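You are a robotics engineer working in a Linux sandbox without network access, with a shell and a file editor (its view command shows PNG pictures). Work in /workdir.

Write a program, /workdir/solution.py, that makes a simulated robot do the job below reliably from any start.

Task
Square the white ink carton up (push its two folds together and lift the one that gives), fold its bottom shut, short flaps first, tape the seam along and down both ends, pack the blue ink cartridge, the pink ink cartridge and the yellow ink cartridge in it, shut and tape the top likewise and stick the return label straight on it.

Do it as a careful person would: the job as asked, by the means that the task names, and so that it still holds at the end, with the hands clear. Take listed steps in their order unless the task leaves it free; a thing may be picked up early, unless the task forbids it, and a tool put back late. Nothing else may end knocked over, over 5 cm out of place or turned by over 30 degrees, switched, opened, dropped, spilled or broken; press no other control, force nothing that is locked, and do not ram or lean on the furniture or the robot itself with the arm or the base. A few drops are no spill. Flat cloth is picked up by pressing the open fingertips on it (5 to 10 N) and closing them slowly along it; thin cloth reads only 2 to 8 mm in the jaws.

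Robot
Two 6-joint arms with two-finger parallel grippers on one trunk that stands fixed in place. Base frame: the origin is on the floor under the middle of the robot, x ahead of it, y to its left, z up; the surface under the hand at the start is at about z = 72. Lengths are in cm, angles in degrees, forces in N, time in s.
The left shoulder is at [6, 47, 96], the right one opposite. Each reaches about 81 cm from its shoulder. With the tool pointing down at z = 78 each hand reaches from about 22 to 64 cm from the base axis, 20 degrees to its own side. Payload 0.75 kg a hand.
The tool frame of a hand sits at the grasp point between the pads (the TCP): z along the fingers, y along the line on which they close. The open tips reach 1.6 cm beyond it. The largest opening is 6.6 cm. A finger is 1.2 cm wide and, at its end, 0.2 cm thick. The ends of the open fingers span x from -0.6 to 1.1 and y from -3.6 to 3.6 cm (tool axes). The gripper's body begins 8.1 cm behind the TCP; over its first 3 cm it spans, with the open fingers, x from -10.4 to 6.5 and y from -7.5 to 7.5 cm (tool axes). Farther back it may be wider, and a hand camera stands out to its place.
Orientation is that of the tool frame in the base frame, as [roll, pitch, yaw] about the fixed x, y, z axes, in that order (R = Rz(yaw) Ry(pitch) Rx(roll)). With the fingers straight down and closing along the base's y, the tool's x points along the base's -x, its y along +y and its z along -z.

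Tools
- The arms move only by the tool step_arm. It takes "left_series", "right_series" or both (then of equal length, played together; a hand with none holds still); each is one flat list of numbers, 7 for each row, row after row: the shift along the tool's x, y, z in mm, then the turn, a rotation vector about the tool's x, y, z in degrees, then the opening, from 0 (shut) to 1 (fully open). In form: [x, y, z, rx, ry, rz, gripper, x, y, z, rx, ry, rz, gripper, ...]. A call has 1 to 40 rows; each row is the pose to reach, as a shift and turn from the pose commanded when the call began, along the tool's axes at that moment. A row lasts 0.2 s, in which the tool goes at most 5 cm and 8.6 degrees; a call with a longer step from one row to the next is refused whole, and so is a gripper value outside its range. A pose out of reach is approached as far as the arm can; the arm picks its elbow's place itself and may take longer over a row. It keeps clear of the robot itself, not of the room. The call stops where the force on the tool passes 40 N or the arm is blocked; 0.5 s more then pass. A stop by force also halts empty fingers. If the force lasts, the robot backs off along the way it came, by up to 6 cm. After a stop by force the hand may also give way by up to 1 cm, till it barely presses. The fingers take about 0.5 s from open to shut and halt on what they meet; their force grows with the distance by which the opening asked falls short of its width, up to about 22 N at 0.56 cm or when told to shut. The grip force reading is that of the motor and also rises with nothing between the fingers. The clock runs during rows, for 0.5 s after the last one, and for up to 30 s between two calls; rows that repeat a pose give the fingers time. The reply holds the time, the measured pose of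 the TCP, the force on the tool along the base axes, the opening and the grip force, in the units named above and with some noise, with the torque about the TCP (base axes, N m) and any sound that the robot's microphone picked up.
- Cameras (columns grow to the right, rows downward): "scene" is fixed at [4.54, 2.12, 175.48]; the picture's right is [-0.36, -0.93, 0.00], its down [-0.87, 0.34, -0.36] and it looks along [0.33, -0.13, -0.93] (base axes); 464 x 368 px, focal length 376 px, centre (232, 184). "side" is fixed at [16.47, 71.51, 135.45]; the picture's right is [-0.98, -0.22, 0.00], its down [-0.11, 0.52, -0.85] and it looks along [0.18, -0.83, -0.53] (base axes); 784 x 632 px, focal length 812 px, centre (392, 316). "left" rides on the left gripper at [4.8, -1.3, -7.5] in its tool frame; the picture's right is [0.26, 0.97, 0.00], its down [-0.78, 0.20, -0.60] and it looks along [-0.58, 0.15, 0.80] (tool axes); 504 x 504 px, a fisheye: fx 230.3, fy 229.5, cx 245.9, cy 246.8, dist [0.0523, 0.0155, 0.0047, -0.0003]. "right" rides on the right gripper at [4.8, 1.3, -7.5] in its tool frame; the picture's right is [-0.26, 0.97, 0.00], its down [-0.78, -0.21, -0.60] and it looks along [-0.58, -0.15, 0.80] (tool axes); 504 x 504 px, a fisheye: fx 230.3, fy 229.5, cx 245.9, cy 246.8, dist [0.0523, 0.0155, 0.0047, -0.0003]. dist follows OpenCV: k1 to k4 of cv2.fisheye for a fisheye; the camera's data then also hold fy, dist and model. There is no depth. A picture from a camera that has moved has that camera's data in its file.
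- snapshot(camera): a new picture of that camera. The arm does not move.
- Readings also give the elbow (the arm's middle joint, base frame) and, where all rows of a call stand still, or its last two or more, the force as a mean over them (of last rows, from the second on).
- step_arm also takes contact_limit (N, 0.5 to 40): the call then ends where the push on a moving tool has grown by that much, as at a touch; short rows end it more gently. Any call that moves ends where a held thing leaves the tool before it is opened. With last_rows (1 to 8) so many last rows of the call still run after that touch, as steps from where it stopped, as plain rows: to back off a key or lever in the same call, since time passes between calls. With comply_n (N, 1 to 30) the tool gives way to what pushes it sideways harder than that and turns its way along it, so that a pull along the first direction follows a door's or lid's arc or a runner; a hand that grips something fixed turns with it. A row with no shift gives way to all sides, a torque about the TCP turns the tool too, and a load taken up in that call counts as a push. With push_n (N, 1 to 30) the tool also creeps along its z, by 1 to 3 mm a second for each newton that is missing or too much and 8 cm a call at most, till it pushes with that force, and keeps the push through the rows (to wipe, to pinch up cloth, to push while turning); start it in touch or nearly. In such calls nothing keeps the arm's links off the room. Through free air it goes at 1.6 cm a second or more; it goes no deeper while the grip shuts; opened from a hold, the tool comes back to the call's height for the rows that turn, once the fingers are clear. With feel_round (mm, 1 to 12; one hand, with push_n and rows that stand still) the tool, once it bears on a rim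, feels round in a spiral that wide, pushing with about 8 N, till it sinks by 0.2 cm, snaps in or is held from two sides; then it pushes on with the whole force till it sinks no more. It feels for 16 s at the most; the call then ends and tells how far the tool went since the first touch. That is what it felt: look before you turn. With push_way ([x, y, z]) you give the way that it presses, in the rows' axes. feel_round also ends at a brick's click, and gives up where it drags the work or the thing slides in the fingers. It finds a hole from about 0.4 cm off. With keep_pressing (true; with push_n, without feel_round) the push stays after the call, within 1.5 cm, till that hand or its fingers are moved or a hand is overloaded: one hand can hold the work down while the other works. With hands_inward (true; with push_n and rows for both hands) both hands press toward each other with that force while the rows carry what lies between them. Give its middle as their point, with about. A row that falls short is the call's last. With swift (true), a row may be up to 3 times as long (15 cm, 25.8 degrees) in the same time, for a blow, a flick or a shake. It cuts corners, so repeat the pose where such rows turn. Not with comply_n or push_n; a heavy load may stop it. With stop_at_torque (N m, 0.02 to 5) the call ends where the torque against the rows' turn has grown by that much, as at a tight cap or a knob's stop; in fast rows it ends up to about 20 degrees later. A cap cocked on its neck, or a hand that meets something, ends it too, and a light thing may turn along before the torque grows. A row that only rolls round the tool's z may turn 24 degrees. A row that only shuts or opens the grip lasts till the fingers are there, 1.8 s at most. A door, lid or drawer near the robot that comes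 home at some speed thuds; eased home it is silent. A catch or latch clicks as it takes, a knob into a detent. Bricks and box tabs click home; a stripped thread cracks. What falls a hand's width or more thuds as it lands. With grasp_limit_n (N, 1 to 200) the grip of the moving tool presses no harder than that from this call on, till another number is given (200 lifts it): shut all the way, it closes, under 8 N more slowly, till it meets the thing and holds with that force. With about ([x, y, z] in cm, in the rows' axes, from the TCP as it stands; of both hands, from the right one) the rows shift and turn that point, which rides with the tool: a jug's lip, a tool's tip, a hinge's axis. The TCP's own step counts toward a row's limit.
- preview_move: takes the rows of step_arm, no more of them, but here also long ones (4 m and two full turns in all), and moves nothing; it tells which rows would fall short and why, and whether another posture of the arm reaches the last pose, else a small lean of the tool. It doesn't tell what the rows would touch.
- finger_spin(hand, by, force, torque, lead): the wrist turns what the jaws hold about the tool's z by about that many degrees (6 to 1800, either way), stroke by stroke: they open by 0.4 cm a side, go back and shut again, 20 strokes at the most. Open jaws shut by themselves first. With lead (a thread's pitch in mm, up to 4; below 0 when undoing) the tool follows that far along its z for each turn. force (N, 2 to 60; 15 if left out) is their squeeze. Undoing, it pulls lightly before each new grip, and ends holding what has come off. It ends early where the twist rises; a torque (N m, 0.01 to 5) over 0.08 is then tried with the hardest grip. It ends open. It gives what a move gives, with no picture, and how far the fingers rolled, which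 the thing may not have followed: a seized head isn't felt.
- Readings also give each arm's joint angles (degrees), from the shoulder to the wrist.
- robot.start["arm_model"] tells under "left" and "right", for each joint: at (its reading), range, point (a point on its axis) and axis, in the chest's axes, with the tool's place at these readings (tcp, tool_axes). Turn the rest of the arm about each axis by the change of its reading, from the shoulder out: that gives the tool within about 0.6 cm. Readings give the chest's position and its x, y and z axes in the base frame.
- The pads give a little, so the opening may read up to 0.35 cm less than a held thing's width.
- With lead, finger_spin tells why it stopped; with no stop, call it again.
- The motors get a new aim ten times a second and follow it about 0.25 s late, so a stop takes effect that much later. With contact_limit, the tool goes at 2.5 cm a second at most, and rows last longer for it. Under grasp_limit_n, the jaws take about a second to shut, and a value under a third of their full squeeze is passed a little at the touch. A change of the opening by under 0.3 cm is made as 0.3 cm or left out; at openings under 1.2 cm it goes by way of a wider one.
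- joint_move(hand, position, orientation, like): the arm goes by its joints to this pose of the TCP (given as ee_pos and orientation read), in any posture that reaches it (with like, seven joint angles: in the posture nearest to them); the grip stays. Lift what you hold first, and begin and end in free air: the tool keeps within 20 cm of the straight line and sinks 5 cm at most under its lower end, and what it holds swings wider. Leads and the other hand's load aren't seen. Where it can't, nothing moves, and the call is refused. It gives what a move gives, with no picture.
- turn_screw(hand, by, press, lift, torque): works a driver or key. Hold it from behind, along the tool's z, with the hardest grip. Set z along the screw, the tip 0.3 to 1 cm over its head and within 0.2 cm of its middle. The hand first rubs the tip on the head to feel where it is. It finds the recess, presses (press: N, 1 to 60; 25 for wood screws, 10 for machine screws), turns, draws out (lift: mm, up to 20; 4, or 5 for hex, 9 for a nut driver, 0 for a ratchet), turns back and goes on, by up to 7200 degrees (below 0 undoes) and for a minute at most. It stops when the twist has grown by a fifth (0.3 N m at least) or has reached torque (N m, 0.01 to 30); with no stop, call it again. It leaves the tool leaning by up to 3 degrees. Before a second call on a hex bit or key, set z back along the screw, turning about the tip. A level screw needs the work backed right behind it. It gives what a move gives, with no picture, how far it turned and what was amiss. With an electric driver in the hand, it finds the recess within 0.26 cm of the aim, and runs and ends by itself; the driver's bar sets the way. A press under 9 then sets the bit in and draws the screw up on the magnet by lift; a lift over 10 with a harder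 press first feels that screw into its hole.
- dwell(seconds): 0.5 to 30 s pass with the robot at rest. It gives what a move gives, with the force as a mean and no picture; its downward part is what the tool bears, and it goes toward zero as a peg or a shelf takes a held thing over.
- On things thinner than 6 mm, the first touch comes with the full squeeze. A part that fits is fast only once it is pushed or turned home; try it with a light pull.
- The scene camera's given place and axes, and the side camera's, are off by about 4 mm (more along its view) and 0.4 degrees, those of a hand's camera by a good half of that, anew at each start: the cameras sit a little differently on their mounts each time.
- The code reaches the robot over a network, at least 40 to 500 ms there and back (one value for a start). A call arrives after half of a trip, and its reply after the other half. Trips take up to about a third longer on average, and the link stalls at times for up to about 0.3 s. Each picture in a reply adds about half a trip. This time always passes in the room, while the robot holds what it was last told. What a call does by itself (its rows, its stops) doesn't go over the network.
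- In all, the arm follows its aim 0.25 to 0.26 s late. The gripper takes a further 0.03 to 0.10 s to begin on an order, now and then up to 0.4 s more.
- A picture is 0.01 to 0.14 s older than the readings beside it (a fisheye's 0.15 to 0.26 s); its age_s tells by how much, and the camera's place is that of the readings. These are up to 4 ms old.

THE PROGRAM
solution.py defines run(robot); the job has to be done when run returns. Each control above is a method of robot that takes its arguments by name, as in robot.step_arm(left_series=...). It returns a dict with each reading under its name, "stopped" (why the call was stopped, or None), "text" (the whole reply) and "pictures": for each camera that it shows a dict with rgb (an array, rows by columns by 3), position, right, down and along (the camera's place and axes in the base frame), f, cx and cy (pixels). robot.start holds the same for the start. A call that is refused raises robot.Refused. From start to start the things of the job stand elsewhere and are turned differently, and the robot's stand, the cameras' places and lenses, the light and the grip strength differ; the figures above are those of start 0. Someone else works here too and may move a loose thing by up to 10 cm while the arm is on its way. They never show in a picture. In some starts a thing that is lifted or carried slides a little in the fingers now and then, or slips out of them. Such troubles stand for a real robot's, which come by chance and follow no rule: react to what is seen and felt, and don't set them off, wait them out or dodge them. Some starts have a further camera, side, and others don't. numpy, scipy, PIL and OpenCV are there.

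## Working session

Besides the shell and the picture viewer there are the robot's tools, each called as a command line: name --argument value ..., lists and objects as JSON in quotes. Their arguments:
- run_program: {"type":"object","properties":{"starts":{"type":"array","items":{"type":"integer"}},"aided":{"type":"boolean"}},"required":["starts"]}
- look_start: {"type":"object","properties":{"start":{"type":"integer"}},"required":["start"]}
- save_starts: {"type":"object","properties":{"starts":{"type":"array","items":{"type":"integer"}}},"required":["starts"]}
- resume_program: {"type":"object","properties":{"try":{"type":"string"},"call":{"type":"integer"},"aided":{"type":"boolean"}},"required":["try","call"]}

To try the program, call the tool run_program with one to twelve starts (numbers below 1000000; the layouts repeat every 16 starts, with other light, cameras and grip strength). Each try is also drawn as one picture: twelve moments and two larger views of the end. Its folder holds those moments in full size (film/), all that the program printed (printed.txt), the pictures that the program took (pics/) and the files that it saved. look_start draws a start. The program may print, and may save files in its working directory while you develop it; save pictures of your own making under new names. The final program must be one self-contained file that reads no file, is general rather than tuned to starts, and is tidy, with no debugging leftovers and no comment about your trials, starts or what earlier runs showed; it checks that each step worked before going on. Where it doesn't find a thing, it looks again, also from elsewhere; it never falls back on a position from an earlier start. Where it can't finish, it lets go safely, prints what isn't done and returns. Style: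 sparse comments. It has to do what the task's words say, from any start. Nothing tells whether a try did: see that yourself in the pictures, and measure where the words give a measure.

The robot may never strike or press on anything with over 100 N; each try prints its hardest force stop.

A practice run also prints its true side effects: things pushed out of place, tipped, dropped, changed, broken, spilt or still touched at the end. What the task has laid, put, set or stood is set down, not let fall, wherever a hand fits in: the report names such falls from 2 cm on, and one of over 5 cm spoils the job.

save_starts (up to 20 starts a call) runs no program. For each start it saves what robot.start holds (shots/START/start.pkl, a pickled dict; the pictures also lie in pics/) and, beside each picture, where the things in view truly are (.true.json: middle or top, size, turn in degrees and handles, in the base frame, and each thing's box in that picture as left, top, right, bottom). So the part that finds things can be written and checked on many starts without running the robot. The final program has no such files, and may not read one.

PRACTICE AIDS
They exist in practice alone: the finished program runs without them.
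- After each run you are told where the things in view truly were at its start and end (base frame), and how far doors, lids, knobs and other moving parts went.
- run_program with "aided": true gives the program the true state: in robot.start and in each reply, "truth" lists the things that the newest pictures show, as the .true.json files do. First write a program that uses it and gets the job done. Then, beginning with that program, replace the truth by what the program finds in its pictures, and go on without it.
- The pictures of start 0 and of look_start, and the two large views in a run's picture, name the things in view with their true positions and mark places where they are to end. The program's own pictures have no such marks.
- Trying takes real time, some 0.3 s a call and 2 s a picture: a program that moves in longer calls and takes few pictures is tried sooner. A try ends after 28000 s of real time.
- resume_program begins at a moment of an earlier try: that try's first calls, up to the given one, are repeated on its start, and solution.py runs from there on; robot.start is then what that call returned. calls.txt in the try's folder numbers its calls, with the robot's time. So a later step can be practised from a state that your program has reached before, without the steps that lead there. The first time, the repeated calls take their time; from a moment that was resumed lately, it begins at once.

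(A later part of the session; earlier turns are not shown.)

```bash
cd /workdir; sed -n 1,420p dev/job.py
```

```text
def on_flap(hinge, angle, radius, off=0.35, along=0.):
    return apply(hinge, rot(Y, -angle) @ [off, along, radius])


def both(function):
    return {hand: function(hand) for hand in HANDS}


def series(stages):
    return both(lambda hand: [stage[hand] for stage in stages])


def clear_way(rig, flat):
    """Frames through which the flat carton can slide to where the hands can open it."""
    rim, finger = apply(inverse(flat.frame), box_points(flat.box(), 2)), box_points(span([-5, -32, 3], [-0.5, -26, 5]), 2)
    lack = lambda frame, points, room: max(0, room - min(clearance(apply(frame, points), box) for box in rig.boxes('carton')))
    frames = lambda x, y, yaw, first: [flat.frame, shifted(flat.frame, first * Y), placed(x, y, TABLE, yaw)]

    def dislike(x, y, yaw, first):
        A, B, C = frames(x, y, yaw, first)
        crowded = 3 * max(lack(blend(B, C, s), rim, 1.5) for s in np.linspace(0.15, 1, 6)) + lack(C, rim, 2.5) + lack(C, finger, 1)
        return crowded + (3 * abs(x - CLEAR[0]) + abs(y - CLEAR[1]) / 2 + abs(yaw - CLEAR[2]) / 3 + abs(first) / 2) / 4

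    return frames(*min(itertools.product((48, 48.5, 49, 49.5), range(0, 11), range(-9, 7, 3), (0, 2, -2)), key=lambda place: dislike(*place)))


def draw(rig, flat, way):
    """Slides the flat carton with a hand pressing on either end."""

    def path(hand, y, height):
        def pressing(*orientation):
            tool = lambda frame, z: frame @ tip_pose([-1, y, height + z], toward(*orientation))
            return {hand: [tool(way[0], 9), *[tool(frame, 0) for frame in way], tool(way[-1], 9)]}

        return pressing(*choose(rig, itertools.product(range(0, 360, 20), (5, 14), (0, 180)), pressing, rig.room('carton'), 0.5)[0])[hand]

    paths = {'left': path('left', 8, 0.8), 'right': path('right', -22.5, 1.1)}
    to = lambda *numbers: both(lambda hand: [paths[hand][k] for k in numbers])
    approach(rig, flat, 0.5, **paths)
    rig.go(**to(1), speed=1.2, hold=0)
    rig.go(**to(1), push=both(lambda hand: -5 * Z), hold=1)
    rig.go(**to(2, 3), speed=0.8, turn=2, hold=2)
    trace(rig, 'drawn')
    rig.go(**to(3), push=both(lambda hand: 0 * Z), hold=0)
    rig.go(**to(4), hold=0)
    rig.things['carton'] = Flat(*way[-1][:2, 3], heading(way[-1][:3, 0]))


def squeeze(rig, flat):
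    """Pins the lower layer by its flap's jutting edge, pushes the right fold toward the left one and lifts it with a finger's pad."""
    level, shove = (0.72, 0.5, 0.95)[rig.count['squeezes'] % 3], 0.7

    def lifter(lean, roll):
        places = [(2, 1.3, 12, 20), (2, 1.3, 2, 20), (2, 1.3, 0, 20), (2, -0.1, 0, 20), (10, -0.2, 0, 22), (24, -0.3, 0, 25), (45, -0.3, -0.4, 28),
                  (70, 0, -0.9, 28), (95, 0, -1.2, 28), (40, 3, 8, 25)]
        return {'right': [flat.frame @ tip_pose(flat.rise(skew) + [shove - 3.5, -11.1 - out, up - 0.65], rot(Y, -lean) @ toward(90, tilt, roll),
                                                TIP - 3.3 * sin(roll) * Y) for skew, out, up, tilt in places]}

    def pin(*orientation):
        places = [(-1, 10), (-1, 2.5), (-1, level), (shove, level), (shove + 0.4, 0.45), (-1, 10)]
        return {'left': [flat.frame @ tip_pose([x - LENGTH, -0.5, z], toward(*orientation)) for x, z in places]}

    option, cost = choose(rig, itertools.product((0, 10, 20), (90, -90)), lifter, rig.room('carton'), 1, dislike=lambda lean, roll: lean / 50)
    right = lifter(*option)['right']
    boxes = [*rig.room('carton'), span([shove - LENGTH, -12, 0], [LENGTH, 13, 16], flat.frame), *hand_boxes(right[3]), *hand_boxes(right[8])]
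    option, more = choose(rig, itertools.product(range(-20, 11, 5), (44, 45, 46, 47), (90, -90)), pin, boxes, spared=3, margin=1,
                          dislike=lambda azimuth, tilt, roll: abs(azimuth) / 50)
    left = pin(*option)['left']
    if max(cost, more) > 1.6 and max(np.divide(gap(flat.frame, (way := clear_way(rig, flat))[-1]), [1, 4])) > 1:
        return draw(rig, flat, way)
    rig.swing(left=left, right=right, grip={'left': 0, 'right': 1})
    confirm(rig, flat)
    rig.count['squeezes'] += 1
    rig.go(left=left[1], right=right[1], speed=1.5)
    rig.learn(*HANDS)
    rig.go(left=left[2:4], speed=0.5, hold=0)
    rig.go(left=left[4], speed=0.1, push={'left': -10 * Z}, hold=1)
    trace(rig, 'pinned', 'side scene left')
    rig.go(right=right[2:4], speed=0.5, hold=0)
    rig.go(right=right[3], push={'right': 3 * flat.frame[:3, 1]}, hold=1)
    trace(rig, 'touch')
    rig.go(right=right[4:6], speed=0.5, hold=0)
    trace(rig, 'a24', 'side scene')
    rig.go(right=right[6:9], push={'right': flat.frame[:3, 1]}, speed=0.8, hold=8)
    trace(rig, 'a95', 'side scene')
    rig.go(right=[right[7], right[6], right[9]], push={'right': 0 * Z}, speed=1.2, hold=0)
    rig.go(left=left[5], push={'left': 0 * Z}, speed=1.5, hold=0)
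    rig.things['carton'] = flat.at([*flat.numbers[:3], 38])


def stand(rig, flat):
    """Tips the half open carton over its far end by its upper flap, lifts it and stands it on that end."""
    depth, edge = 3, flat.frame @ pose(LENGTH * X)
    pinch = flat.rise() * [0, 0.5, 1] + [depth - 2 * LENGTH, 0, -0.15]
    tipped = lambda pitch: apply(edge, rot(Y, pitch) @ pinch)

    def stages(slant, dip, roll, turn):
        tool = lambda p, pitch, frame=edge: tip_pose(p, frame[:3, :3] @ rot(Y, pitch) @ toward(slant, 90, roll))
        end = placed(SPOT[0], -6, TABLE + 2 * LENGTH - depth, turn)
        outside, down = tipped(0) - (depth + 0.5) * edge[:3, 0], apply(end, [5.3, 0, 0.3])
        return {'right': [tool(outside + 9 * Z, dip), tool(outside + 0.5 * Z, dip), tool(tipped(0), dip), tool(tipped(0.6 * dip), dip), tool(tipped(dip + 2), dip),
                          tool(tipped(dip) * [1, 1, 0] - 2 * X + (down[2] + 1) * Z, dip + 12),
                          tool((tipped(dip) + down) / 2 * [1, 1, 0] - X + (down[2] + 5) * Z, 62, blend(edge, end, 0.5)),
                          tool(down + 4 * Z, 90, end), tool(down, 90, end), tool(down + 6 * Z, 90, end)]}

    option, _ = choose(rig, itertools.product(range(0, 36, 5), (18, 22, 26, 30), (90, -90), range(-20, 21, 10)), stages, rig.room('carton'), 0.9,
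                       dislike=lambda slant, dip, roll, turn: (slant / 40)**4 + dip / 50 + abs(turn) / 50)
    path = stages(*option)['right']
    approach(rig, flat, 0.9, right=path)
    rig.go(right=path[1:3], speed=1, hold=1)
    trace(rig, 'astride', 'side scene')
    rig.go(right=path[3], speed=0.6, grip={'right': 0.3}, ease=True, hold=0)
    rig.go(right=path[4], speed=0.6, grip={'right': 0}, ease=True)
    trace(rig, 'pinched', 'side scene')
    rig.go(right=path[5:8], speed=1.5, turn=4)
    rig.learn('right')
    trace(rig, 'hang', 'side scene')
    rig.go(right=path[8], speed=0.5, hold=1)
    trace(rig, 'down')
    rig.jaws(right=0.4)
    rig.go(right=path[9], hold=0)
    rig.things['carton'] = Carton('down', SPOT[0], -6, 90 + option[3], 45)


def bite(diagonal, skew):
    """Half a corner's angle, and how far from it the fingertips bear: a sharp one would jam if taken deep."""
    half = (skew if diagonal > 0 else 180 - skew) / 2
    return half, np.interp(half, [27, 45], [1.4, 3.3])


def corner_opening(diagonal, skew):
    half, reach = bite(diagonal, skew)
    return reach * sin(half) / 3.3


def corner_grips(frame, diagonal, skew, depth, tilt, slant=0, roll=0, back=0.):
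    """Both hands with their open jaws astride opposite upright edges, so far below the frame."""
    half, reach = bite(diagonal, skew)
    edge = placed(*HALF[0] * X + diagonal * HALF[1] * rot(Z, skew) @ X - depth * Z, diagonal * half)
    point = [CARD / 2 / sin(half) - reach * cos(half) * cos(slant), reach * sin(half)**2 / cos(half) * sin(slant), 0]
    grip = edge @ tip_pose(point + (back + 0.55 * cos(tilt)) * rot(Z, slant) @ X, toward(180 + slant, tilt, roll))
    return both(lambda hand: frame @ FACING[hand] @ grip)


def diagonal_heading(diagonal, skew=90):
    return heading(HALF[0] * X + diagonal * HALF[1] * rot(Z, skew) @ X)


def overbend(rig, carton):
    """Pushes two upright edges toward each other, past square, so that the walls spring back to square."""
    diagonal = 1 if carton.skew < 100 else -1
    angle = 55 if diagonal < 0 else 138 + 4 * (carton.skew > 70)
    skews = [*np.linspace(carton.skew, angle, 5), (angle + 90) / 2, 90 - 4 * diagonal]
    line = placed(*carton.frame[:3, 3], carton.yaw + diagonal_heading(diagonal, carton.skew))
    end = placed(*SPOT + [-1, 1], line[2, 3], np.clip(heading(line[:3, 0]) % 360, 68, 116))

    def stages(tilt, slant):
        def grips(skew, part, back=0):
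            frame = blend(line, end, min(1, part / 4)) @ pose(R=rot(Z, -diagonal_heading(diagonal, skew)))
            return corner_grips(frame, diagonal, skew, 4.5, tilt, slant, back=back)

        return series([grips(carton.skew, 0, 6), *map(grips, skews, range(7)), grips(skews[-1], 7, 5)])

    option, cost = choose(rig, itertools.product((45, 55, 65, 75), range(-30, 31, 10)), stages, rig.room('carton'), 0.8,
                          dislike=lambda tilt, slant: abs(slant) / 20 + (tilt < 50))
    if cost > 6:
        return carry(rig, carton, 95 - diagonal_heading(diagonal, carton.skew))
    path = stages(*option)
    opening = lambda skew, more=0.: both(lambda hand: min(1, corner_opening(diagonal, skew) + more))
    approach(rig, carton, opening(carton.skew, 0.4)['left'], **path)
    rig.go(**both(lambda hand: path[hand][1]), speed=1, hold=1)
    rig.learn(*HANDS)
    rig.jaws(**opening(carton.skew, 0.03), wait=1)
    trace(rig, 'astride')
    for k, skew in enumerate(skews[1:], 2):
        went = rig.go(**both(lambda hand: path[hand][k]), grip=opening(skew), ease=True, speed=0.6, turn=3, hold=7 * (k == 5))
        trace(rig, 'skew%d' % skew, '')
        if not went:
            break
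    rig.jaws(left=1, right=1, wait=1)
    rig.go(**both(lambda hand: path[hand][-1]), hold=0)
    rig.things['carton'] = carton.at([*end[:2, 3], heading(end[:3, 0]) - diagonal_heading(diagonal), 90])


def squared(carton):
    return 83 < carton.skew < 102


def square_up(rig):
    carton = find(rig, rig.things['carton'], Flat(*SPOT, 0, 35))
    if isinstance(carton, Carton):
        return squared(carton) or overbend(rig, carton)
    return stand(rig, carton) if carton.skew > 24 else squeeze(rig, carton)


def flip(rig, carton):
    """Turns the carton over about a diagonal, clamped between both hands."""
    depth, line = 4.75, carton.yaw + diagonal_heading(-1, carton.skew)
    start = carton.frame @ pose(-depth * Z)

    def frames(x, y, sense, way):
        turned = lambda part, z: pose([x, y, z], rot(rot(Z, way) @ X, 180 * sense * part) @ rot(Z, way - line) @ start[:3, :3])
        return [turned(0, start[2, 3]), *[turned(part, np.interp(part, [0, 0.6, 1], [90.5, 91.5, 80])) for part in np.linspace(0, 1, 9)], turned(1, 77.3)]

    def stages(tilt, *place):
        tilts = [tilt, *(90 + (tilt - 90) * np.cos(np.linspace(0, math.pi, 9))), 180 - tilt]
        grips = lambda frame, tilt, back=0: corner_grips(frame, -1, carton.skew, 0, tilt, roll=180, back=back)
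        way = frames(*place)
        return series([grips(start, tilt, 6), grips(start, tilt), *map(grips, way, tilts), grips(way[-1], tilts[-1], 4)])

    option, _ = choose(rig, itertools.product((55, 62, 70), (40, 43), (-7, -4, -1), (1, -1), (80, 90, 100)), stages, rig.room('carton'), 0.7,
                       dislike=lambda tilt, x, y, sense, way: (70 - tilt) / 30 + abs(y + 4) / 20 + (100 - way) / 100)
    path = stages(*option)
    part = lambda first, last: both(lambda hand: path[hand][first:last])
    clamp = lambda way, force: {'left': -force * rot(Z, way) @ X, 'right': force * rot(Z, way) @ X}
    approach(rig, carton, 0.7, **path)
    rig.go(**part(1, 2), speed=1, hold=0)
    rig.go(**part(1, 2), push=clamp(line, 10), hold=1)
    rig.go(**part(2, 3), push=clamp(option[-1], 11), speed=1.2, turn=3, hold=1)
    trace(rig, 'clamped')
    rig.go(**part(3, 4), speed=1, hold=1)
    trace(rig, 'up', 'side scene')
    rig.go(**part(4, 12), speed=1.5, turn=5, hold=1)
    trace(rig, 'over', 'side scene')
    rig.go(**part(12, 13), speed=0.6, hold=1)
    trace(rig, 'down')
    rig.go(**part(12, 13), push=clamp(0, 0), hold=1)
    rig.go(**part(13, 14), speed=1.5, hold=0)
    end = frames(*option[1:])[-1]
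    rig.things['carton'] = Carton('up', *end[:2, 3], heading(end[:3, 0]), 180 - carton.skew)


def turn_over(rig):
    carton = find(rig, rig.things['carton'], Carton('down', *SPOT, 120, 90, 90, 90, 90, 90))
    return carton.way == 'up' or flip(rig, carton)


def astray(carton, slack=1.):
    return np.linalg.norm(carton.middle - SPOT) > 2 * slack or abs(carton.yaw - WORK_YAW) > 6 * slack


def carry(rig, carton, yaw=WORK_YAW):
    """Lifts the open carton by a long flap and sets it down at the working place; sliding would skew it."""

    def plan(hand):
        def stages(side, along, lean, roll, turn):
            pinch = inverse(carton.frame) @ carton.hinge(HANDS[side], 'long') @ tip_pose([0, along, FLAP - 3], toward(90, lean, roll))
            tool = lambda s, z: placed(*carton.middle + s * (SPOT - carton.middle), carton.frame[2, 3] + z, carton.yaw + s * turn) @ pinch
            return {hand: [tool(0, 6), tool(0, 0), *[tool(s, 2) for s in np.linspace(0, 1, 6)], tool(1, 0), tool(1, 5)]}

        turns = wrap(yaw - carton.yaw, 180) * np.array([1, 0.5])
        option, cost = choose(rig, itertools.product((0, 1), (0, -3, 3), range(-24, 25, 8), (0, 180), [*turns, turns[0] - 180 * np.sign(turns[0])]), stages,
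                              rig.room('carton'), 0.7, dislike=lambda side, along, lean, roll, turn: abs(along) / 10 + abs(lean) / 80 + 2 * (turn == turns[1]))
        return cost, hand, stages(*option)[hand], option[-1]

    _, hand, path, turn = min(map(plan, HANDS))
    approach(rig, carton, 0.7, **{hand: path})
    rig.go(**{hand: path[1]}, speed=1.2, hold=1)
    rig.jaws(**{hand: 0})
    rig.go(**{hand: path[2:-2]}, speed=1.2, turn=4, hold=1)
    trace(rig, 'carried', '')
    rig.go(**{hand: path[-2]}, speed=0.5, hold=1)
    rig.jaws(**{hand: 0.4})
    rig.go(**{hand: path[-1]}, hold=0)
    rig.things['carton'] = carton.at([*SPOT, carton.yaw + turn])


def steer(rig, carton):
    """Turns and slides the carton toward the working place by its edges."""
    if max(map(abs, carton.bent.values())) < 15:
        return carry(rig, carton)
    turn = WORK_YAW - carton.yaw

    def stages(diagonal, part, tilt, slant):
        end = carton.at([*SPOT, carton.yaw + part * turn]).frame
        grips = lambda frame, back=0: corner_grips(frame, diagonal, carton.skew, 2.5, tilt, slant, back=back)
        return series([grips(carton.frame, 4), *[grips(blend(carton.frame, end, s)) for s in np.linspace(0, 1, 4)], grips(end, 4)])

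    tilts = (60, 70) if min(carton.bent.values()) < -20 else (40, 50, 60)
    option, _ = choose(rig, itertools.product((1, -1), np.linspace(0, 1, 21), tilts, (0, -20, 20)), stages, rig.room('carton'), 0.7,
                       dislike=lambda diagonal, part, tilt, slant: abs(turn) * (1 - part) / 5 + abs(slant) / 80)
    path = stages(*option)
    approach(rig, carton, corner_opening(option[0], carton.skew), **path)
    rig.go(**both(lambda hand: path[hand][1]), speed=1, hold=1)
    rig.go(**both(lambda hand: path[hand][2:-1]), speed=1.2, turn=3, hold=1)
    trace(rig, 'steered', '')
    rig.go(**both(lambda hand: path[hand][-1]), grip=both(lambda hand: 1), hold=1)
    rig.things['carton'] = carton.at([*SPOT, carton.yaw + option[1] * turn])


def fingertip(rig, hand, points, boxes, allowed, spared=2.4):
    """Poses that lead shut fingertips along some points."""
    shifts = np.array([pose(point) for point in points])

    def along(*orientation):
        return {hand: shifts @ tip_pose([0, 0, 0], toward(*orientation))}

    option, _ = choose(rig, [o for o in ORIENTATIONS if allowed(toward(*o)[:, 2])], along, boxes, spared=spared,
                       dislike=lambda azimuth, tilt, roll: tilt / 200)
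    return list(along(*option)[hand])


def splay(rig, carton, kind):
    """Bends a pair of flaps outward to make room for the hand."""
    angle = {'long': 75, 'short': 90}[kind]

    def path(hand):
        points = [on_flap(carton.hinge(hand, kind), a, 6, -0.4) for a in np.linspace(35, -angle, 5)]
        boxes = [*rig.room('carton'), carton.beyond(hand, kind), carton.box(flaps=False), *carton.flaps(OTHER[kind])]
        return fingertip(rig, hand, [points[0] + 5 * Z, *points, points[-1] + 4 * Z, points[-1] + 10 * Z], boxes, lambda z: z[2] < -0.9)

    paths = both(path)
    approach(rig, carton, 0, **paths)
    rig.go(**both(lambda hand: paths[hand][1:-2]), speed=1.2)
    rig.wait(6)
    rig.go(**both(lambda hand: paths[hand][-2:]), speed=1.5)
    carton.bend(**{kind: -0.5 * angle})
    trace(rig, 'splayed')


def fold(rig, carton, kind, hands, angle):
    """Pushes flaps over with the fingertips, which stay on them."""

    def path(hand):
        hinge, start = carton.hinge(hand, kind), min(0, carton.bent[hand, kind])
        along = (kind == 'short') * (3.2 if hand == 'left' else -3.2)
        points = [on_flap(hinge, a, r, along=along) for a, r in ((start - 22, 10), (start - 22, 8.5), *[(a, 5.5) for a in np.linspace(start - 10, angle, 6)])]
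        boxes = [*rig.room('carton'), carton.box(flaps=False), *carton.flaps('long' if kind == 'short' else None)]
        boxes += [carton.beyond(hand, kind)] if len(hands) > 1 else hand_boxes(rig.arms[OTHER[hand]].goal)
        return fingertip(rig, hand, [points[0] + 5 * Z, *points[1:]], boxes, lambda z: z @ hinge[:3, 0] < (0.55 if start < -20 else 0.2) * z[2])

    paths = {hand: path(hand) for hand in hands}
    rig.swing(**paths, grip={hand: 0 for hand in hands})
    rig.learn(*hands)
    if kind == 'short':
        confirm(rig, carton)
    rig.go(**{hand: paths[hand][1:5] for hand in hands}, speed=1.2)
    trace(rig, 'half')
    rig.go(**{hand: paths[hand][5:] for hand in hands}, speed=1.2)
    trace(rig, 'folded', 'side scene')
    carton.bent.update({(hand, kind): 75 for hand in hands})


def withdraw(rig, carton, kind, hands):
    """Lets folded flaps come up gently."""
    path = lambda hand: [tip_pose(on_flap(carton.hinge(hand, kind), a, r), rig.arms[hand].goal[:3, :3]) for a, r in ((60, 6), (35, 7.5), (20, 13))]
    rig.go(**{hand: path(hand) for hand in hands}, push={hand: 0 * Z for hand in hands}, speed=1.5, hold=1)


def crease(rig, carton, hand):
    """Pinches a short flap against its wall, so that it stays down."""
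    hinge = carton.hinge(hand, 'short')

    def stages(azimuth, tilt, along):
        places = ((2.2, 9, 10), (2.2, -2.7, 0), (0.5, -2.7, 0), (0.7, 0, 0), (0.7, 9.5, 10))
        return {hand: [hinge @ tip_pose([-inside, along, z], toward(azimuth, tilt + more)) for inside, z, more in places]}

    options = itertools.product([side + turn for side in (90, -90) for turn in (-20, -10, 0, 10, 20)], (0, 8, 16), (-2, -1, 0, 1, 2))
    option, _ = choose(rig, options, stages, [*rig.room('carton'), *carton.flaps('long'), *hand_boxes(rig.arms[OTHER[hand]].goal)], 1,
                       dislike=lambda azimuth, tilt, along: abs(abs(azimuth) - 90) / 100 + abs(along) / 20)
    above, astride, shut, loose, clear = stages(*option)[hand]
    rig.swing(**{hand: [above, astride, shut]}, grip={hand: 1})
    rig.learn(hand)
    rig.go(**{hand: astride}, speed=1.2, push={hand: -4 * Z}, hold=1)
    rig.go(**{hand: shut}, speed=0.3, grip={hand: 0.26}, ease=True)
    trace(rig, 'creased', 'side scene')
    rig.wait(6)
    rig.go(**{hand: loose}, speed=0.8, grip={hand: 0.4}, push={hand: 0 * Z}, hold=1)
    rig.go(**{hand: clear}, hold=1)
    trace(rig, 'sprung')


def shut(rig, carton):
    """Short flaps first: the left one is creased and the right one held down, till a long flap traps them."""
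    fold(rig, carton, 'short', HANDS, 102)
    rig.wait(2)
    withdraw(rig, carton, 'short', ['left'])
    crease(rig, carton, 'left')
    rig.save('creased')
    fold(rig, carton, 'long', ['left'], 92)
    rig.go(left=rig.left.goal, push={'left': -8 * Z}, hold=1)
    trace(rig, 'pressed')
    rig.go(right=shifted(rig.right.goal, 10 * Z))
    trace(rig, 'unpinned')
    fold(rig, carton, 'long', ['right'], 95)
    rig.wait(6)
    withdraw(rig, carton, 'long', HANDS)
    carton.bend(long=60)
    trace(rig, 'shut', 'side scene')


def close(rig):
    carton = find(rig, rig.things['carton'])
    if min(carton.bent.values()) > 35:
        return True
    if carton.way == 'down' and not squared(carton):
        return overbend(rig, carton)
    if astray(carton, 1 if carton.way == 'down' else 2):
        return steer(rig, carton)
    return shut(rig, carton.at([*carton.numbers[:3], 90]))


def check_hold(rig, width):
    if abs(rig.right.opening - width) > 0.8:
        raise Again(f'the {rig.held} is not in the hand')


def pack(rig, carton, cartridge, slot):
    """Stands a cartridge across the carton, clear of the right short flap's swing."""
    arm = rig.right
    place = carton.frame @ pose([slot, 0, (0.35 if abs(slot) < 2.2 else 0.8) + CARTRIDGE[2] - RIM['up']])

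    def stages(side, tilt, lean, shift, turned):
        grip = tip_pose([0, shift, 0.6], toward(side, tilt))
        pick, put = cartridge.frame @ pose(R=rot(Y, lean)) @ grip, place @ pose(R=rot(Z, turned)) @ grip
        return {'right': [shifted(pick, 9 * Z), pick, shifted(put, 17 * Z), put]}

    option, _ = choose(rig, itertools.product((90, -90), range(-15, 21, 5), (0, -8, 8), (0, -1, 1), (0, 180)), stages,
```

```bash
cd /workdir; sed -n 420,700p dev/job.py
```

```text
    option, _ = choose(rig, itertools.product((90, -90), range(-15, 21, 5), (0, -8, 8), (0, -1, 1), (0, 180)), stages,
                       rig.room('carton', cartridge.name, *packed(rig)) + carton.cover(), 0.65, spared=0, margin=1,
                       dislike=lambda side, tilt, lean, shift, turned: abs(tilt) / 100 + abs(lean) / 20 + abs(shift) / 5)
    over, pick, above, put = path = stages(*option)['right']
    approach(rig, cartridge, 0.8, 'right', right=path)
    rig.go(right=pick, speed=1.2)
    rig.jaws(right=0, options={'grasp_limit_n': 14})
    rig.held, arm.cargo = cartridge.name, apply(inverse(pick), box_points(cartridge.box(), 3))
    trace(rig, 'gripped')
    rig.go(right=over, speed=1.5)
    check_hold(rig, 2.9)
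    rig.swing(right=[above, put])
    rig.go(right=shifted(put, 7 * Z), speed=2)
    rig.learn('right')
    check_hold(rig, 2.9)
    rig.go(right=put, speed=1)
    trace(rig, 'put', 'scene side')
    rig.things[rig.held] = cartridge.at([*place[:2, 3], carton.yaw])
    rig.held, arm.cargo = None, NOTHING
    rig.jaws(right=0.56)
    rig.go(right=above, speed=2, options={'grasp_limit_n': 200})


def packed(rig):
    inside = lambda thing: (np.abs(apply(inverse(rig.things['carton'].frame), thing.frame[:3, 3])[:2]) < HALF).all()
    return [name for name in CARTRIDGES if inside(rig.things[name])]


def fill(rig):
    carton = find(rig, rig.things['carton'])
    left_out = [rig.things[name] for name in CARTRIDGES if name not in packed(rig)]
    upright = [kind for kind in ('long', 'short') if max(carton.bent[hand, kind] for hand in HANDS) > -20]
    if not left_out:
        return all([rig.things.pop(name) for name in CARTRIDGES])
    if astray(carton, 1 if len(upright) == 2 else 2.5):
        return steer(rig, carton)
    if upright:
        return splay(rig, carton, upright[0])
    cartridge = min(left_out, key=lambda thing: thing.numbers[0])
    return pack(rig, carton, cartridge if cartridge.view is carton.view else find(rig, cartridge), 6 - 4 * len(left_out))


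GUN_GRIP = pose([-19, 3.3, -0.9], np.diag([1., -1, -1]))
GUN_BODY = span([-16.3, -1.2, -2.9], [1.2, 11.3, 2.9])


def gun_path(rig, gun):
    """From lying to hanging: the head stays down while the handle, rising, tips in the jaws."""

    def stages(yaw, tilt):
        grip = gun.frame @ GUN_GRIP @ pose(R=rot(Y, -tilt) @ rot(Z, yaw))
        rise = lambda angle: shifted(grip, 19 * (sin(angle) * Z + (1 - cos(angle)) * gun.frame[:3, 0]))
        return {'right': [grip @ pose(-10 * Z), *map(rise, np.linspace(0, 42 - tilt, 3)), shifted(rise(42 - tilt), 9 * Z)]}

    option, _ = choose(rig, itertools.product(range(-10, 11, 2), (0, 10, 20, 30)), stages, rig.room('gun'), 0.7,
                       dislike=lambda yaw, tilt: abs(yaw) / 10 - tilt / 100)
    return stages(*option)['right']


def take_gun(rig, gun):
    arm, path = rig.right, gun_path(rig, gun)
    approach(rig, gun, 0.8, 'right', right=path)
    rig.go(right=path[1], speed=1.2)
    rig.jaws(right=0)
    rig.held, rig.home = 'gun', rig.home or gun
    arm.load, arm.load_at = 5, np.array([5, -1.5, 4])
    rig.go(right=path[2:], speed=1.2)
    check_hold(rig, 2.1)
    hold = see_held_gun(rig)
    print('hold', rig.fitted, arm.opening)
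    arm.load_at, arm.cargo = apply(hold, [-12, 5, 0]), apply(hold, box_points(GUN_BODY, 3))


def return_gun(rig):
    arm, path = rig.right, gun_path(rig, rig.home)[::-1]
    rig.swing(right=path)
    rig.go(right=path[1:-1], speed=1)
    rig.held, rig.things['gun'] = None, rig.home
    arm.load, arm.cargo, arm.point = 0, NOTHING, TIP
    rig.jaws(right=0.8)
    rig.go(right=path[-1], speed=2, hold=1)


class Seam:
    """Leads the gun's roller: x along the seam from the right end, z above the shut flaps."""

    def __init__(self, rig, carton):
        self.rig, self.frame = rig, shifted(carton.frame, 0.52 * Z)
        self.lead, self.fix, self.cant = np.zeros(3), np.zeros(3), 0.5
        self.hold = see_held_gun(rig)
        rig.right.point = self.hold[:3, 3]

    def pose(self, x, z, lean):
        gun = pose(self.lead + [x, 0, z], rot(Y, lean) @ rot(X, self.cant) @ np.column_stack([-Z, -X, Y]))
        return self.frame @ gun @ inverse(self.hold)

    def sight(self):
        check_hold(self.rig, 2.1)
        hold = see_held_gun(self.rig)
        self.fix = see_roller(self.rig, hold)
        self.hold = hold @ pose(self.fix)

    def roll(self, *way, push=(0, 0), within=0.8):
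        """Goes some way and makes up for what the roller then lacks; tells whether tape was heard to run."""
        x, z, lean = way[-1]
        free = np.array([abs(push[0]) <= abs(push[1]), 1, abs(push[1]) <= abs(push[0])])
        for _ in range(3):
            self.rig.go(right=[self.pose(*place) for place in way], push={'right': self.frame[:3, :3] @ [push[0], 0, push[1]]}, speed=0.6, hold=2)
            check_hold(self.rig, 2.1)
            gun = inverse(self.frame) @ self.rig.right.at @ see_held_gun(self.rig) @ pose(self.fix)
            lack = ([x, 0, z] - gun[:3, 3]) * free
            self.cant -= max(0, math.degrees(math.asin(gun[1, 0])) - 2.5)
            self.lead = np.clip(self.lead + 0.8 * lack, -2.5, 2.5)
            seam_report(self, (x, z, lean), push, gun)
            if np.linalg.norm(lack) < within and abs(lack[1]) < 0.55:
                break
            way = way[-1:]
        return self.rig.heard('rip') > 0

    def press(self, x, z, lean):
        """Presses on an end wall till the tape takes; gives that force."""
        self.rig.heard('rip')
        for force in range(6, 14, 2):
            if self.roll((x, z, lean), push=(-np.sign(x) * force, 0), within=1):
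                break
        return force


def tape(rig, carton, gun):
    """The left hand holds the flaps down, first astride the seam and then beside it, while the right one runs the gun."""
    top, end = shifted(carton.frame, 0.52 * Z), HALF[0] + CARD / 2 + ROLLER
    middle = lambda z: top @ tip_pose([5, 0, z], toward(180, 40))
    side = lambda z: top @ tip_pose([4, -5.6, z], toward(123, 40, -90))
    approach(rig, carton, 1, left=[middle(9), middle(0), side(0)])
    rig.go(left=middle(0.2), speed=1, hold=1)
    rig.go(left=middle(0.2), push={'left': -14 * Z}, hold=1)
    trace(rig, 'held', 'side scene')
    take_gun(rig, gun)
    rig.save('gun')
    seam = Seam(rig, carton)
    carton.bend(short=90, long=90)
    rig.swing(right=[seam.pose(*place) for place in ((-9, 7, -15), (-end, -4, -15), (0, ROLLER, 15), (end, 0, 54), (end, -5, 56))], speed=2.5)
    rig.go(right=seam.pose(-7, 3, -15), speed=1, hold=2)
    rig.learn('right')
    seam.sight()
    seam.roll((-end - 1.5, 3, -15), (-end - 1.2, -4, -15), within=0.5)
    force = seam.press(-end, -4, -15)
    seam.roll((-end, -0.8, -15), push=(force + 1, 2))
    seam.roll((-end - 0.4, -0.2, -15), (-end - 0.2, 2, -12))
    seam.roll((-10.6, 2, -8))
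    force, silent = 8, 0
    for x in np.linspace(-10.6, 10.4, 9):
        silent = 0 if seam.roll((x, ROLLER, np.interp(x, [-10, 10], [-8, 28])), push=(2, -force), within=0.7 if x > 10 else 2) else silent + 1
        force = min(12, force + 2 * (silent > 1))
        if -4 < x < -2:
            rig.go(left=middle(4), push={'left': 0 * Z}, hold=0)
            rig.go(left=[side(3), side(0.2)], grip={'left': 0}, ease=True, speed=1.5, hold=1)
            rig.go(left=side(0.2), push={'left': -14 * Z}, hold=1)
    seam.roll((10.8, 1.9, 32), (end + 0.6, 1, 56), within=1)
    seam.roll((end + 0.9, -1.9, 56), within=0.6)
    force = seam.press(end, -1.9, 56)
    seam.roll((end, -5.1, 56), push=(-force - 1, -2))
    trace(rig, 'leg', 'side scene')
    for lean in (42, 34, 26):
        seam.roll((end, -5.1, lean), push=(-6, 0), within=2)
        if rig.heard('snap'):
            break
    rig.go(right=[seam.pose(end + 3, -5, 40), seam.pose(end + 3.5, 6, 40)], push={'right': 0 * Z}, speed=1.5, hold=1)
    rig.go(left=side(9), push={'left': 0 * Z}, hold=1)
    trace(rig, 'taped', 'side scene')
    return_gun(rig)


def bare(carton, xs, ys):
    """How much of some places on the shut carton shows no tape."""
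    places = apply(carton.frame, np.dstack(np.meshgrid(xs, ys, 0.52)))
    return carton.view.camera.sample(places, carton.view.pale).mean()


def seal(rig):
    carton = find(rig, rig.things['carton'])
    print('  bare', bare(carton, np.linspace(-10, 10, 21), [-0.8, 0.8]))
    if carton.marks and bare(carton, np.linspace(-10, 10, 21), [-0.8, 0.8]) < 0.4:
        return True
    gun = rig.things['gun']
    return steer(rig, carton) if astray(carton) else tape(rig, carton, gun if gun.view is carton.view else find(rig, gun))


HANGING = 10.3


def stick(rig, carton, label):
    """Peels the label off by its free end, lands the other end first and lays it down from there."""
    place = carton.frame @ placed(0, -2.8, 0.52, 180)

    def picking(roll, dip):
        pinch = label.frame @ tip_pose([1.1 - LABEL[0], 0, 0], toward(0, 90 - dip, roll))
        raised = shifted(pinch, label.frame[:3, :3] @ [-3, 0, 9])
        return {'left': [shifted(pinch, -5 * label.frame[:3, 0]), pinch, pinch @ pose(-2 * Z), raised, shifted(raised, 7 * Z),
                         laying(roll, 38, 7), laying(roll, 7)]}

    def laying(roll, angle, above=0.):
        return place @ tip_pose([LABEL[0] - HANGING * cos(angle), 0, HANGING * sin(angle) + above], toward(0, 65, roll))

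    (roll, dip), _ = choose(rig, itertools.product((90, -90), (15, 20, 25, 30)), picking, rig.room('label', 'carton'), 0.4,
                            dislike=lambda roll, dip: abs(dip - 22) / 50)
    path = picking(roll, dip)['left']
    approach(rig, label, 0.45, left=path)
    rig.go(left=path[1], speed=1, hold=1)
    rig.jaws(left=0)
    trace(rig, 'pinched', 'side scene')
    rig.go(left=path[2:5], speed=1, hold=0)
    rig.go(left=path[5], speed=2, hold=0)
    rig.go(left=laying(roll, 38, 2), speed=1)
    rig.learn('left')
    trace(rig, 'over', 'side scene')
    rig.go(left=[laying(roll, 38, -0.6), *[laying(roll, angle) for angle in (28, 20, 12)]], speed=0.5, hold=1)
    trace(rig, 'laid', 'side scene')

    def pressing(tilt, turn):
        return {'right': [place @ tip_pose([x, 0, z], toward(180, tilt, turn)) for x, z in ((5, 6), (5, 0), (-5, 0))]}

    option, _ = choose(rig, itertools.product((10, 20, 30, 40), (0, 180)), pressing, rig.room('carton'), 0.6)
    over = lambda x, z: place @ tip_pose([x, 0, z], toward(180, *option))

    def dab(x):
        rig.go(right=[over(x, 1.2), over(x, 0)], push={'right': 0 * Z}, speed=0.8, hold=0)
        rig.go(right=over(x, 0), push={'right': -6 * Z}, hold=1)

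    rig.swing(right=pressing(*option)['right'], grip={'right': 0.65})
    rig.learn('right')
    for x in (5, 3.5, 2, 0.5):
        dab(x)
        if x > 1:
            rig.go(right=over(x, 1.2), push={'right': 0 * Z}, hold=0)
    rig.go(left=laying(roll, 7), speed=0.6, hold=0)
    rig.jaws(left=0.25)
    rig.go(left=shifted(laying(roll, 7), place[:3, :3] @ [-3, 0, 0.8]), speed=0.5, hold=0)
    rig.go(left=shifted(laying(roll, 7), place[:3, :3] @ [-10, 0, 7]), speed=1.5, hold=0)
    trace(rig, 'let go', 'side scene')
    for x in (0.5, -1, -2.4, -3.8, -5.1):
        if x < 0:
            dab(x)
        rig.go(right=over(x, 1.2), push={'right': 0 * Z}, hold=0)
    rig.go(right=over(-5, 9), hold=0)
    trace(rig, 'labelled', 'side scene')


def label_it(rig):
    carton, label = find(rig, rig.things['carton']), rig.things['label']
    print('  bare', bare(carton, np.linspace(-4, 4, 9), [-1, 0]))
    if bare(carton, np.linspace(-4, 4, 9), [-1, 0]) > 0.7 and label.view is not carton.view:
        return True
    return steer(rig, carton) if astray(carton, 2) else stick(rig, carton, label if label.view is carton.view else find(rig, label))


def recover(rig):
    """Eases off, lets go of what is left between the fingers and rises."""
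    for arm in rig.arms.values():
        arm.load, arm.cargo, arm.point = 0, NOTHING, TIP
    rig.go(**both(lambda hand: rig.arms[hand].aim), push=both(lambda hand: 0 * Z), grip={'right': 0.8} if rig.held else None, options={'grasp_limit_n': 200})
    rig.held = None
    rig.go(**both(lambda hand: shifted(rig.arms[hand].goal, np.clip(100 - rig.arms[hand].tip[2], 0, 6) * Z)), hold=0)


def persist(rig, step, rounds):
    """Each round of a step begins with a look, and either finds the step done or takes it further."""
    for _ in range(rounds):
        try:
            if step(rig):
                return
        except Again as why:
            print(f'Again: {why}.')
            recover(rig)
        rig.save('round')
    raise Failed('it does not work out')


STEPS = [('find the things', survey, 1), ('square the carton up', square_up, 14), ('fold its bottom shut', close, 9), ('tape its bottom', seal, 7),
         ('turn it over', turn_over, 5), ('pack the cartridges', fill, 16), ('fold its top shut', close, 7), ('tape its top', seal, 7),
         ('stick the label on', label_it, 6)]
```

```bash
cd /workdir; cat dev/rig.py
```

```text
NOTHING = np.zeros((0, 3))
SOFTNESS = np.array([0.33, 0.29, 0.16, 0.8, 0.5, 3])


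def toward(azimuth, tilt, roll=0):
    """Fingers leaning from straight down toward an azimuth; at roll 0 the housing is on top."""
    return rot(Z, azimuth) @ rot(Y, -tilt) @ np.diag([-1., 1, -1]) @ rot(Z, roll)


def tip_pose(p, R, point=TIP):
    return pose(np.asarray(p, float) - R @ point, R)


def strain(hand, paths, near):
    """How badly an arm follows each of some paths of poses, and the joint angles to begin with."""
    Q, spare = postures(hand, paths)
    cost = (overrun(Q, 8) + 0.1 * overrun(Q, 30)).sum(-1).max(-1) / 3 + np.maximum(0, 25 - np.abs(Q[..., 4])).max(-1) / 15
    cost += (3 * np.maximum(0, 1.5 - spare) + 0.1 * np.maximum(0, 5 - spare)).max(-1)
    cost += 20 * (np.abs(np.diff(Q, axis=-2)) > 150).any((-1, -2)) + np.abs(Q[..., 0, :] - near).sum(-1) / 1000
    side = cost.argmin(0)
    return cost.min(0), np.where(side[..., None], Q[1, ..., 0, :], Q[0, ..., 0, :])


def best_joints(hand, path, near):
    """Joint angles for the first of some poses, in the posture that serves them all."""
    path = path if isinstance(path, list) else [path]
    return strain(hand, np.array([blend(A, B, s) for A, B in zip(path, path[1:]) for s in (0, 0.25, 0.5, 0.75)] + path[-1:]), near)[1]


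def choose(rig, options, make, boxes, opening=0, spared=4, dislike=None, margin=1.5, cargo=None):
    """The option whose paths of poses suit the arms best and leave the hands most room, and what it costs."""
    options = list(options)
    made = [make(*option) for option in options]
    paths = {hand: np.array([path[hand] for path in made]) for hand in made[0]}
    cost = sum(strain(hand, P, rig.arms[hand].aim)[0] for hand, P in paths.items())
    cost = cost + [dislike(*option) if dislike else 0 for option in options]
    skin = hull(opening, spared) if cargo is None else np.vstack([hull(opening, spared), cargo])
    best, least = 0, math.inf
    for batch in np.array_split(np.argsort(cost), math.ceil(len(cost) / 30)):
        if cost[batch[0]] >= least:
            break
        total = cost[batch]
        for P in paths.values():
            points = skin @ P[batch, :, :3, :3].swapaxes(-1, -2) + P[batch, :, None, :3, 3]
            room = np.array([clearance(points, box).min(-1) for box in boxes])
            total = total + np.maximum(0, margin - room).max(0) + 3 * np.maximum(0, 0.4 - room).sum(0)
        if total.min() < least:
            best, least = batch[total.argmin()], total.min()
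    explain(rig, make, options[best], least, made[best], boxes, skin)  #D
    return options[best], least


def overrun(q, margin=0):
    return np.maximum(0, np.maximum(LIMITS[:, 0] + margin - q, q - LIMITS[:, 1] + margin))


class Arm:
    def __init__(self, hand):
        self.hand = hand
        self.offset, self.bias = np.zeros(6), np.zeros(6)
        self.mount = np.eye(4)
        self.grip = 1.
        self.point, self.push = TIP, np.zeros(3)
        self.load_at, self.load = TIP, 0.
        self.cargo = NOTHING

    def read(self, reply):
        get = lambda key: reply[f'{self.hand}_{key}']
        self.reading = pose(get('ee_pos'), Rotation.from_euler('xyz', get('orientation'), degrees=True).as_matrix())
        self.angles = np.delete(get('joint angles'), 2) * MIRROR[self.hand]
        self.opening, self.force = get('opening'), np.array(get('force'))

    def restart(self):
        self.sent, self.aim, self.push = self.reading.copy(), self.q, np.zeros(3)

    @property
    def q(self):
        return self.angles + self.offset

    @property
    def at(self):
        return chain(self.hand, self.q)[0] @ inverse(chain(self.hand, self.angles)[0]) @ self.reading

    @property
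    def goal(self):
        return chain(self.hand, self.aim)[0]

    @property
    def tip(self):
        return apply(self.at, TIP)

    @property
    def lag(self):
        return apply(self.goal, TIP) - self.tip

    def boxes(self):
        tool, points, _ = chain(self.hand, self.q)
        links = [span([-4, -4, -3], [4, 4, 33], pose(a, aim(b - a, Y))) for a, b in zip(points[1:3], points[2:4])]
        return hand_boxes(tool) + links

    def command(self, q, sense, push):
        """The pose to ask for, so that the joints get to q against friction, droop, load and push."""
        T, points, axes = chain(self.hand, q)
        moments = np.cross(apply(T, self.point) - points, push) + np.cross(apply(T, self.load_at) - points, self.load * Z)
        give = SOFTNESS * (moments * axes).sum(1) / 100
        lever = np.linalg.norm((apply(T, [0, 0, -8]) - SHOULDER[self.hand])[:2]) / 30
        friction = np.array([0.15, 0.15 + 0.55 * lever, 0.39, 0.18, 0.25, 0.18])
        droop = np.array([-0.1, 0.85 - 0.8 * lever, -0.1, 0, 0, 0])
        return chain(self.hand, q - self.offset + self.bias + droop + give + sense * friction)[0]


class Rig:
    def __init__(self, robot):
        self.robot = robot
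        self.arms = {hand: Arm(hand) for hand in HANDS}
        self.left, self.right = self.arms.values()
        self.scene_fix = np.eye(4)
        self.things, self.held, self.doubted, self.home = {}, None, None, None
        self.sounds, self.count = [], collections.Counter()
        self.read(robot.start)
        for arm in self.arms.values():
            arm.restart()

    def read(self, reply):
        self.reply = reply
        self.sounds += re.findall(r'heard:(.*)', reply['text'])
        for arm in self.arms.values():
            arm.read(reply)
        return reply

    def plan(self, goals, speed, turn):
        """Joint rows through lists of goals: poses are reached in a line, joint angles by the joints."""
        rows = [{hand: self.arms[hand].aim for hand in goals}]
        for k in range(max(map(len, goals.values()))):
            first = rows[-1]
            ends = {hand: path[min(k, len(path) - 1)] for hand, path in goals.items()}
            starts = {hand: chain(hand, q)[0] for hand, q in first.items()}
            done, stride = 0., 1.
            while done < 1 - 1e-9:
                stride = min(stride * 1.5, 1 - done)
                for _ in range(12):
                    row, load = {}, 0
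                    for hand, end in ends.items():
                        last, s = rows[-1][hand], done + stride
                        if end.ndim == 1:
                            row[hand] = first[hand] + s * (end - first[hand])
                        else:
                            row[hand] = solve_joints(hand, blend(starts[hand], end, s), last)
                        shift, angle = gap(chain(hand, last)[0], chain(hand, row[hand])[0])
                        load = max(load, shift / speed, angle / turn, np.abs(row[hand] - last).max() / 13)
                    if load <= 1:
                        break
                    stride *= max(0.3, 0.97 / load)
                done += stride
                rows.append(row)
        return rows

    def go(self, speed=2.5, turn=6., hold=2, grip=None, ease=False, push=None, options=None, **goals):
        """Moves one hand or both; tells whether all of the way was gone. With ease the jaws move in step with it."""
        rows = self.plan({hand: g if isinstance(g, list) else [g] for hand, g in goals.items()}, speed, turn)
        return self.follow(rows, hold, grip, ease, push, options)

    def follow(self, rows, hold=2, grip=None, ease=False, push=None, options=None):
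        arms, moving = [self.arms[hand] for hand in rows[0]], len(rows) - 1
        changes = [(push or {}).get(arm.hand, arm.push) - arm.push for arm in arms]
        ramp = max(1, math.ceil(np.linalg.norm(changes, axis=1).max() / 4))
        rows += [rows[-1]] * (max(0, ramp - moving) + max(1, 2 * hold))
        senses, steps = np.zeros((len(arms), 6)), []
        for k, (last, row) in enumerate(zip(rows, rows[1:]), 1):
            senses = np.clip(senses + [(row[hand] - last[hand]) / 0.12 for hand in row], -1, 1) * (k < len(rows) - 1)
            steps.append([])
            for arm, sense, change in zip(arms, senses, changes):
                force = arm.push + change * min(1, k / ramp)
                opening = np.interp(k if ease else moving, [0, moving], [arm.grip, (grip or {}).get(arm.hand, arm.grip)])
                steps[-1].append((arm.command(row[arm.hand], sense, force), row[arm.hand], force, opening))
        return self.play(arms, steps, options or {})

    def play(self, arms, steps, options):
        """Sends steps of pose, joints, push and opening; goes on after stops that only tell of jaws losing touch."""
        for _ in range(12):
            rows, last = [], [arm.sent for arm in arms]
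            for step in steps:
                parts = 1 + int(np.max([np.divide(gap(T, end[0]), [4.8, 8.4]) for T, end in zip(last, step)]))
                rows += [[(blend(T, end[0], (i + 1) / parts), *end[1:]) for T, end in zip(last, step)] for i in range(parts)]
                last = [end[0] for end in step]
            series = {}
            for arm, column in zip(arms, zip(*rows[:40])):
                moves = [(inverse(arm.sent) @ T, opening) for T, _, _, opening in column]
                series[arm.hand + '_series'] = [round(float(v), 4) for D, opening in moves for v in (*D[:3, 3] * 10, *rotvec(D[:3, :3]), opening)]
            reply = self.read(self.robot.step_arm(**series, **options))
            short = re.search(r'out of reach.*?row (\d+)', reply['text'])
            slipped = re.search(r'stopped in row (\d+).*held thing left', reply['text'])
            done = int((slipped or short)[1]) if slipped or short else min(40, len(rows))
            for arm, reached in zip(arms, rows[done - 1]):
                arm.sent, arm.aim, arm.push, arm.grip = reached
                if reply['stopped']:
                    arm.restart()
                elif np.abs(arm.q - arm.aim).max() > 25:
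                    arm.aim = solve_joints(arm.hand, arm.goal, arm.q)
            if short or reply['stopped'] and not slipped:
                return False
            steps = rows[max(0, done - 2):] if slipped or reply['stopped'] else rows[done:]
            if not steps:
                return True
        return False

    def swing(self, grip=None, speed=3.5, **goals):
        """Goes by the joints, round what is in the way, to joint angles, a pose or the first of some poses."""
        ends = {hand: g if np.shape(g) == (6,) else best_joints(hand, g, self.arms[hand].aim) for hand, g in goals.items()}
        paths = {}
        for hand, end in ends.items():
            other = self.arms[HANDS[hand == 'left']]
            boxes = self.room()
            for q in (other.aim, ends.get(other.hand, other.aim)):
                boxes += hand_boxes(chain(other.hand, q)[0])
            paths[hand] = route(self.arms[hand], end, boxes)
        count = max(map(len, paths.values()))
        rows = self.plan({hand: path if len(path) == count else np.linspace(self.arms[hand].aim, path[0], count + 1)[1:] for hand, path in paths.items()}, speed, 7.5)
        straight = lambda row: [hand for hand in row if abs(row[hand][4]) < 12]
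        runs = [list(run) for _, run in itertools.groupby(rows, key=lambda row: bool(straight(row)))]
        for run, after in zip(runs, [*runs[1:], rows[-1:]]):
            if straight(run[0]):
                for hand in {hand for row in run for hand in straight(row)}:
                    self.cross(self.arms[hand], after[0][hand])
            elif not self.follow([{hand: self.arms[hand].aim for hand in paths}, *run], grip=grip):
                break
        if max(np.abs(self.arms[hand].q - end).max() for hand, end in ends.items()) > 12:
            raise Again('an arm did not get where it should')

    def cross(self, arm, q):
        """Near a straight wrist the arm can't follow poses, so it is led by its joints."""
        T = arm.command(q, 0, arm.push)
        try:
            self.read(self.robot.joint_move(hand=arm.hand, position=T[:3, 3].tolist(), like=np.insert((q - arm.offset) * MIRROR[arm.hand], 2, 0).tolist(),
                                            orientation=Rotation.from_matrix(T[:3, :3]).as_euler('xyz', degrees=True).tolist()))
            arm.sent, arm.aim = T, q
        except self.robot.Refused:
            print('  !! refused')  #D
            self.go(**{arm.hand: q})

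    def boxes(self, *but):
        return [thing.box() for name, thing in self.things.items() if name not in (*but, self.held)]

    def room(self, *but):
        return FURNITURE + self.boxes(*but)

    def wait(self, seconds):
        self.read(self.robot.dwell(seconds=seconds))

    def heard(self, sound):
        """How often a sound was heard since last asked."""
        count = sum(len(re.findall(r'\b' + sound, line)) for line in self.sounds)
        self.sounds = [line.replace(sound, '') for line in self.sounds]
        return count

    def jaws(self, wait=3, options=None, **openings):
        return self.go(hold=wait, grip=openings, options=options, **{hand: self.arms[hand].aim for hand in openings})

    def learn(self, *hands):
        """In free air: takes what the joints still lack as their bias."""
        for hand in hands:
            arm = self.arms[hand]
            if np.abs(arm.aim - arm.q).max() < 4:
                arm.bias, arm.aim = arm.bias + arm.aim - arm.q, arm.q

    def picture(self, camera):
        return self.placed(camera, self.robot.snapshot(camera=camera)['pictures'][camera])

    def placed(self, name, picture):
        camera = Camera(picture)
        camera.name = name
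        if name in HANDS:
            arm = self.arms[name]
            camera.angles = arm.angles
            camera.in_hand = inverse(chain(name, arm.angles)[0]) @ camera.T
            camera.T = chain(name, arm.q)[0] @ arm.mount @ camera.in_hand
        else:
            camera.T = camera.T @ self.scene_fix
        return camera


def hull(opening, spared=0):
    """Points on the surface of a hand, in its tool frame, save for so many cm of the fingertips."""
    points = [[0.35 + edge * (0.55 + 0.32 * back), side * (3.3 * opening + 0.2 + 0.38 * back), 1.6 - back]
              for back in np.arange(spared, 7.5, 1.2) for edge in (-1, 0, 1) for side in (-1, 1)]
    return np.vstack([points, *[box_points(box, 2.2) for box in HAND_PARTS]])


def clearance(points, box):
    frame, half = box
    outside = np.abs(apply(inverse(frame), points)) - half
    return (np.linalg.norm(np.maximum(outside, 0), axis=-1) + np.minimum(outside.max(-1), 0)).min(-1)


def span(low, high, frame=np.eye(4)):
    low, high = np.asarray(low, float), np.asarray(high, float)
    return frame @ pose((low + high) / 2), (high - low) / 2


def box_points(box, step=4):
    frame, half = box
    grid = np.meshgrid(*[np.linspace(-h, h, 1 + math.ceil(2 * h / step)) for h in half])
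    points = np.stack(grid, -1).reshape(-1, 3)
    return apply(frame, points[(np.abs(points) > half - 1e-6).any(1)])


FURNITURE = [span([-35, -70, 76.5], [15, 70, 83.5]), span([0, -150, 0], [150, 150, TABLE]), span([-35, -36, 83.5], [15, 36, 97])]
HAND_PARTS = [span([-2.7, -7.6, -10.2], [2, 7.6, -7.4]), span([-11, -2.2, -13.5], [-4, 2.2, -9]), span([4.3, -2.2, -10], [6.5, 2.2, -7]),
              span([-2, -2, -22], [2, 2, -12])]
HAND_BOXES = [span([-2, -4, -7], [2.5, 4, 1.6]), span([-11, -7.5, -14], [6.5, 7.5, -7]), span([-3, -3, -25], [3, 3, -14])]


def hand_boxes(T):
    return [(T @ frame, half) for frame, half in HAND_BOXES]


def bodies(hand, Q, points):
    """Where points of a hand, and its forearm, are at many sets of joint angles."""
    Q = np.atleast_2d(Q)
    turned = lambda axes, *angles: Rotation.from_euler(axes, np.column_stack(angles), degrees=True).as_matrix()
    elbow = SHOULDER[hand] + turned('ZY', Q[:, 0], Q[:, 1] + CRANK)[..., 2] * UPPER
    fore = turned('ZY', Q[:, 0], Q[:, 1] + Q[:, 2] - 90)
    tool = fore @ turned('XYX', *Q[:, 3:].T) @ TOOL_AT_ZERO
    tcp = elbow + fore[..., 0] * FORE + tool[..., 2] * HAND
    sleeve = np.array([[x, y, z] for x in (12, 18, 24, 30) for y in (-2.5, 2.5) for z in (-2.5, 2.5)])
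    return np.concatenate([points @ tool.transpose(0, 2, 1) + tcp[:, None], sleeve @ fore.transpose(0, 2, 1) + elbow[:, None]], 1)


def route(arm, end, boxes, margin=2.5):
    """Joint angles by way of which an arm gets to others with the most room."""
    start, points = arm.aim, np.vstack([hull(arm.grip)[::2], arm.cargo])
    room = lambda P: np.array([clearance(P, box) for box in boxes])
    rims = bodies(arm.hand, [start, end], points)
    at_rims = room(rims)

    def lack(path):
        Q = np.vstack([np.linspace(a, b, 2 + int(np.abs(b - a).max() / 5)) for a, b in zip([start, *path], path)])
        P = bodies(arm.hand, Q, points)
        away = np.linalg.norm(P[:, None] - rims, axis=-1).max(-1)
        needed = np.minimum(margin, (at_rims[:, None] - 0.3 + 0.1 * away).min(-1))
        return (needed - room(P)).max()

    random = np.random.default_rng(0)
    best, least = [end], lack([end])
    for reach in (8, 16, 28, 45):
        vias = start + (end - start) * random.uniform([0, 0.5], [0.5, 1], (50, 2))[..., None]
        vias += reach * (random.normal(size=(50, 2, 6)) * [0.5, 0.4, 0.5, 0.3, 0.6, 0.3] + [0, -0.8, 0, 0, 0, 0])
        paths = [[*np.clip(via, LIMITS[:, 0] + 8, LIMITS[:, 1] - 8), end] for via in vias]
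        for path in sorted(paths, key=lambda path: np.abs(np.diff([start, *path], axis=0)).max(1).sum()):
            if least <= 0:
                return best
            if (found := lack(path)) < least:
                best, least = path, found
    print('  !! no route', arm.hand, least)  #D
    return best
```

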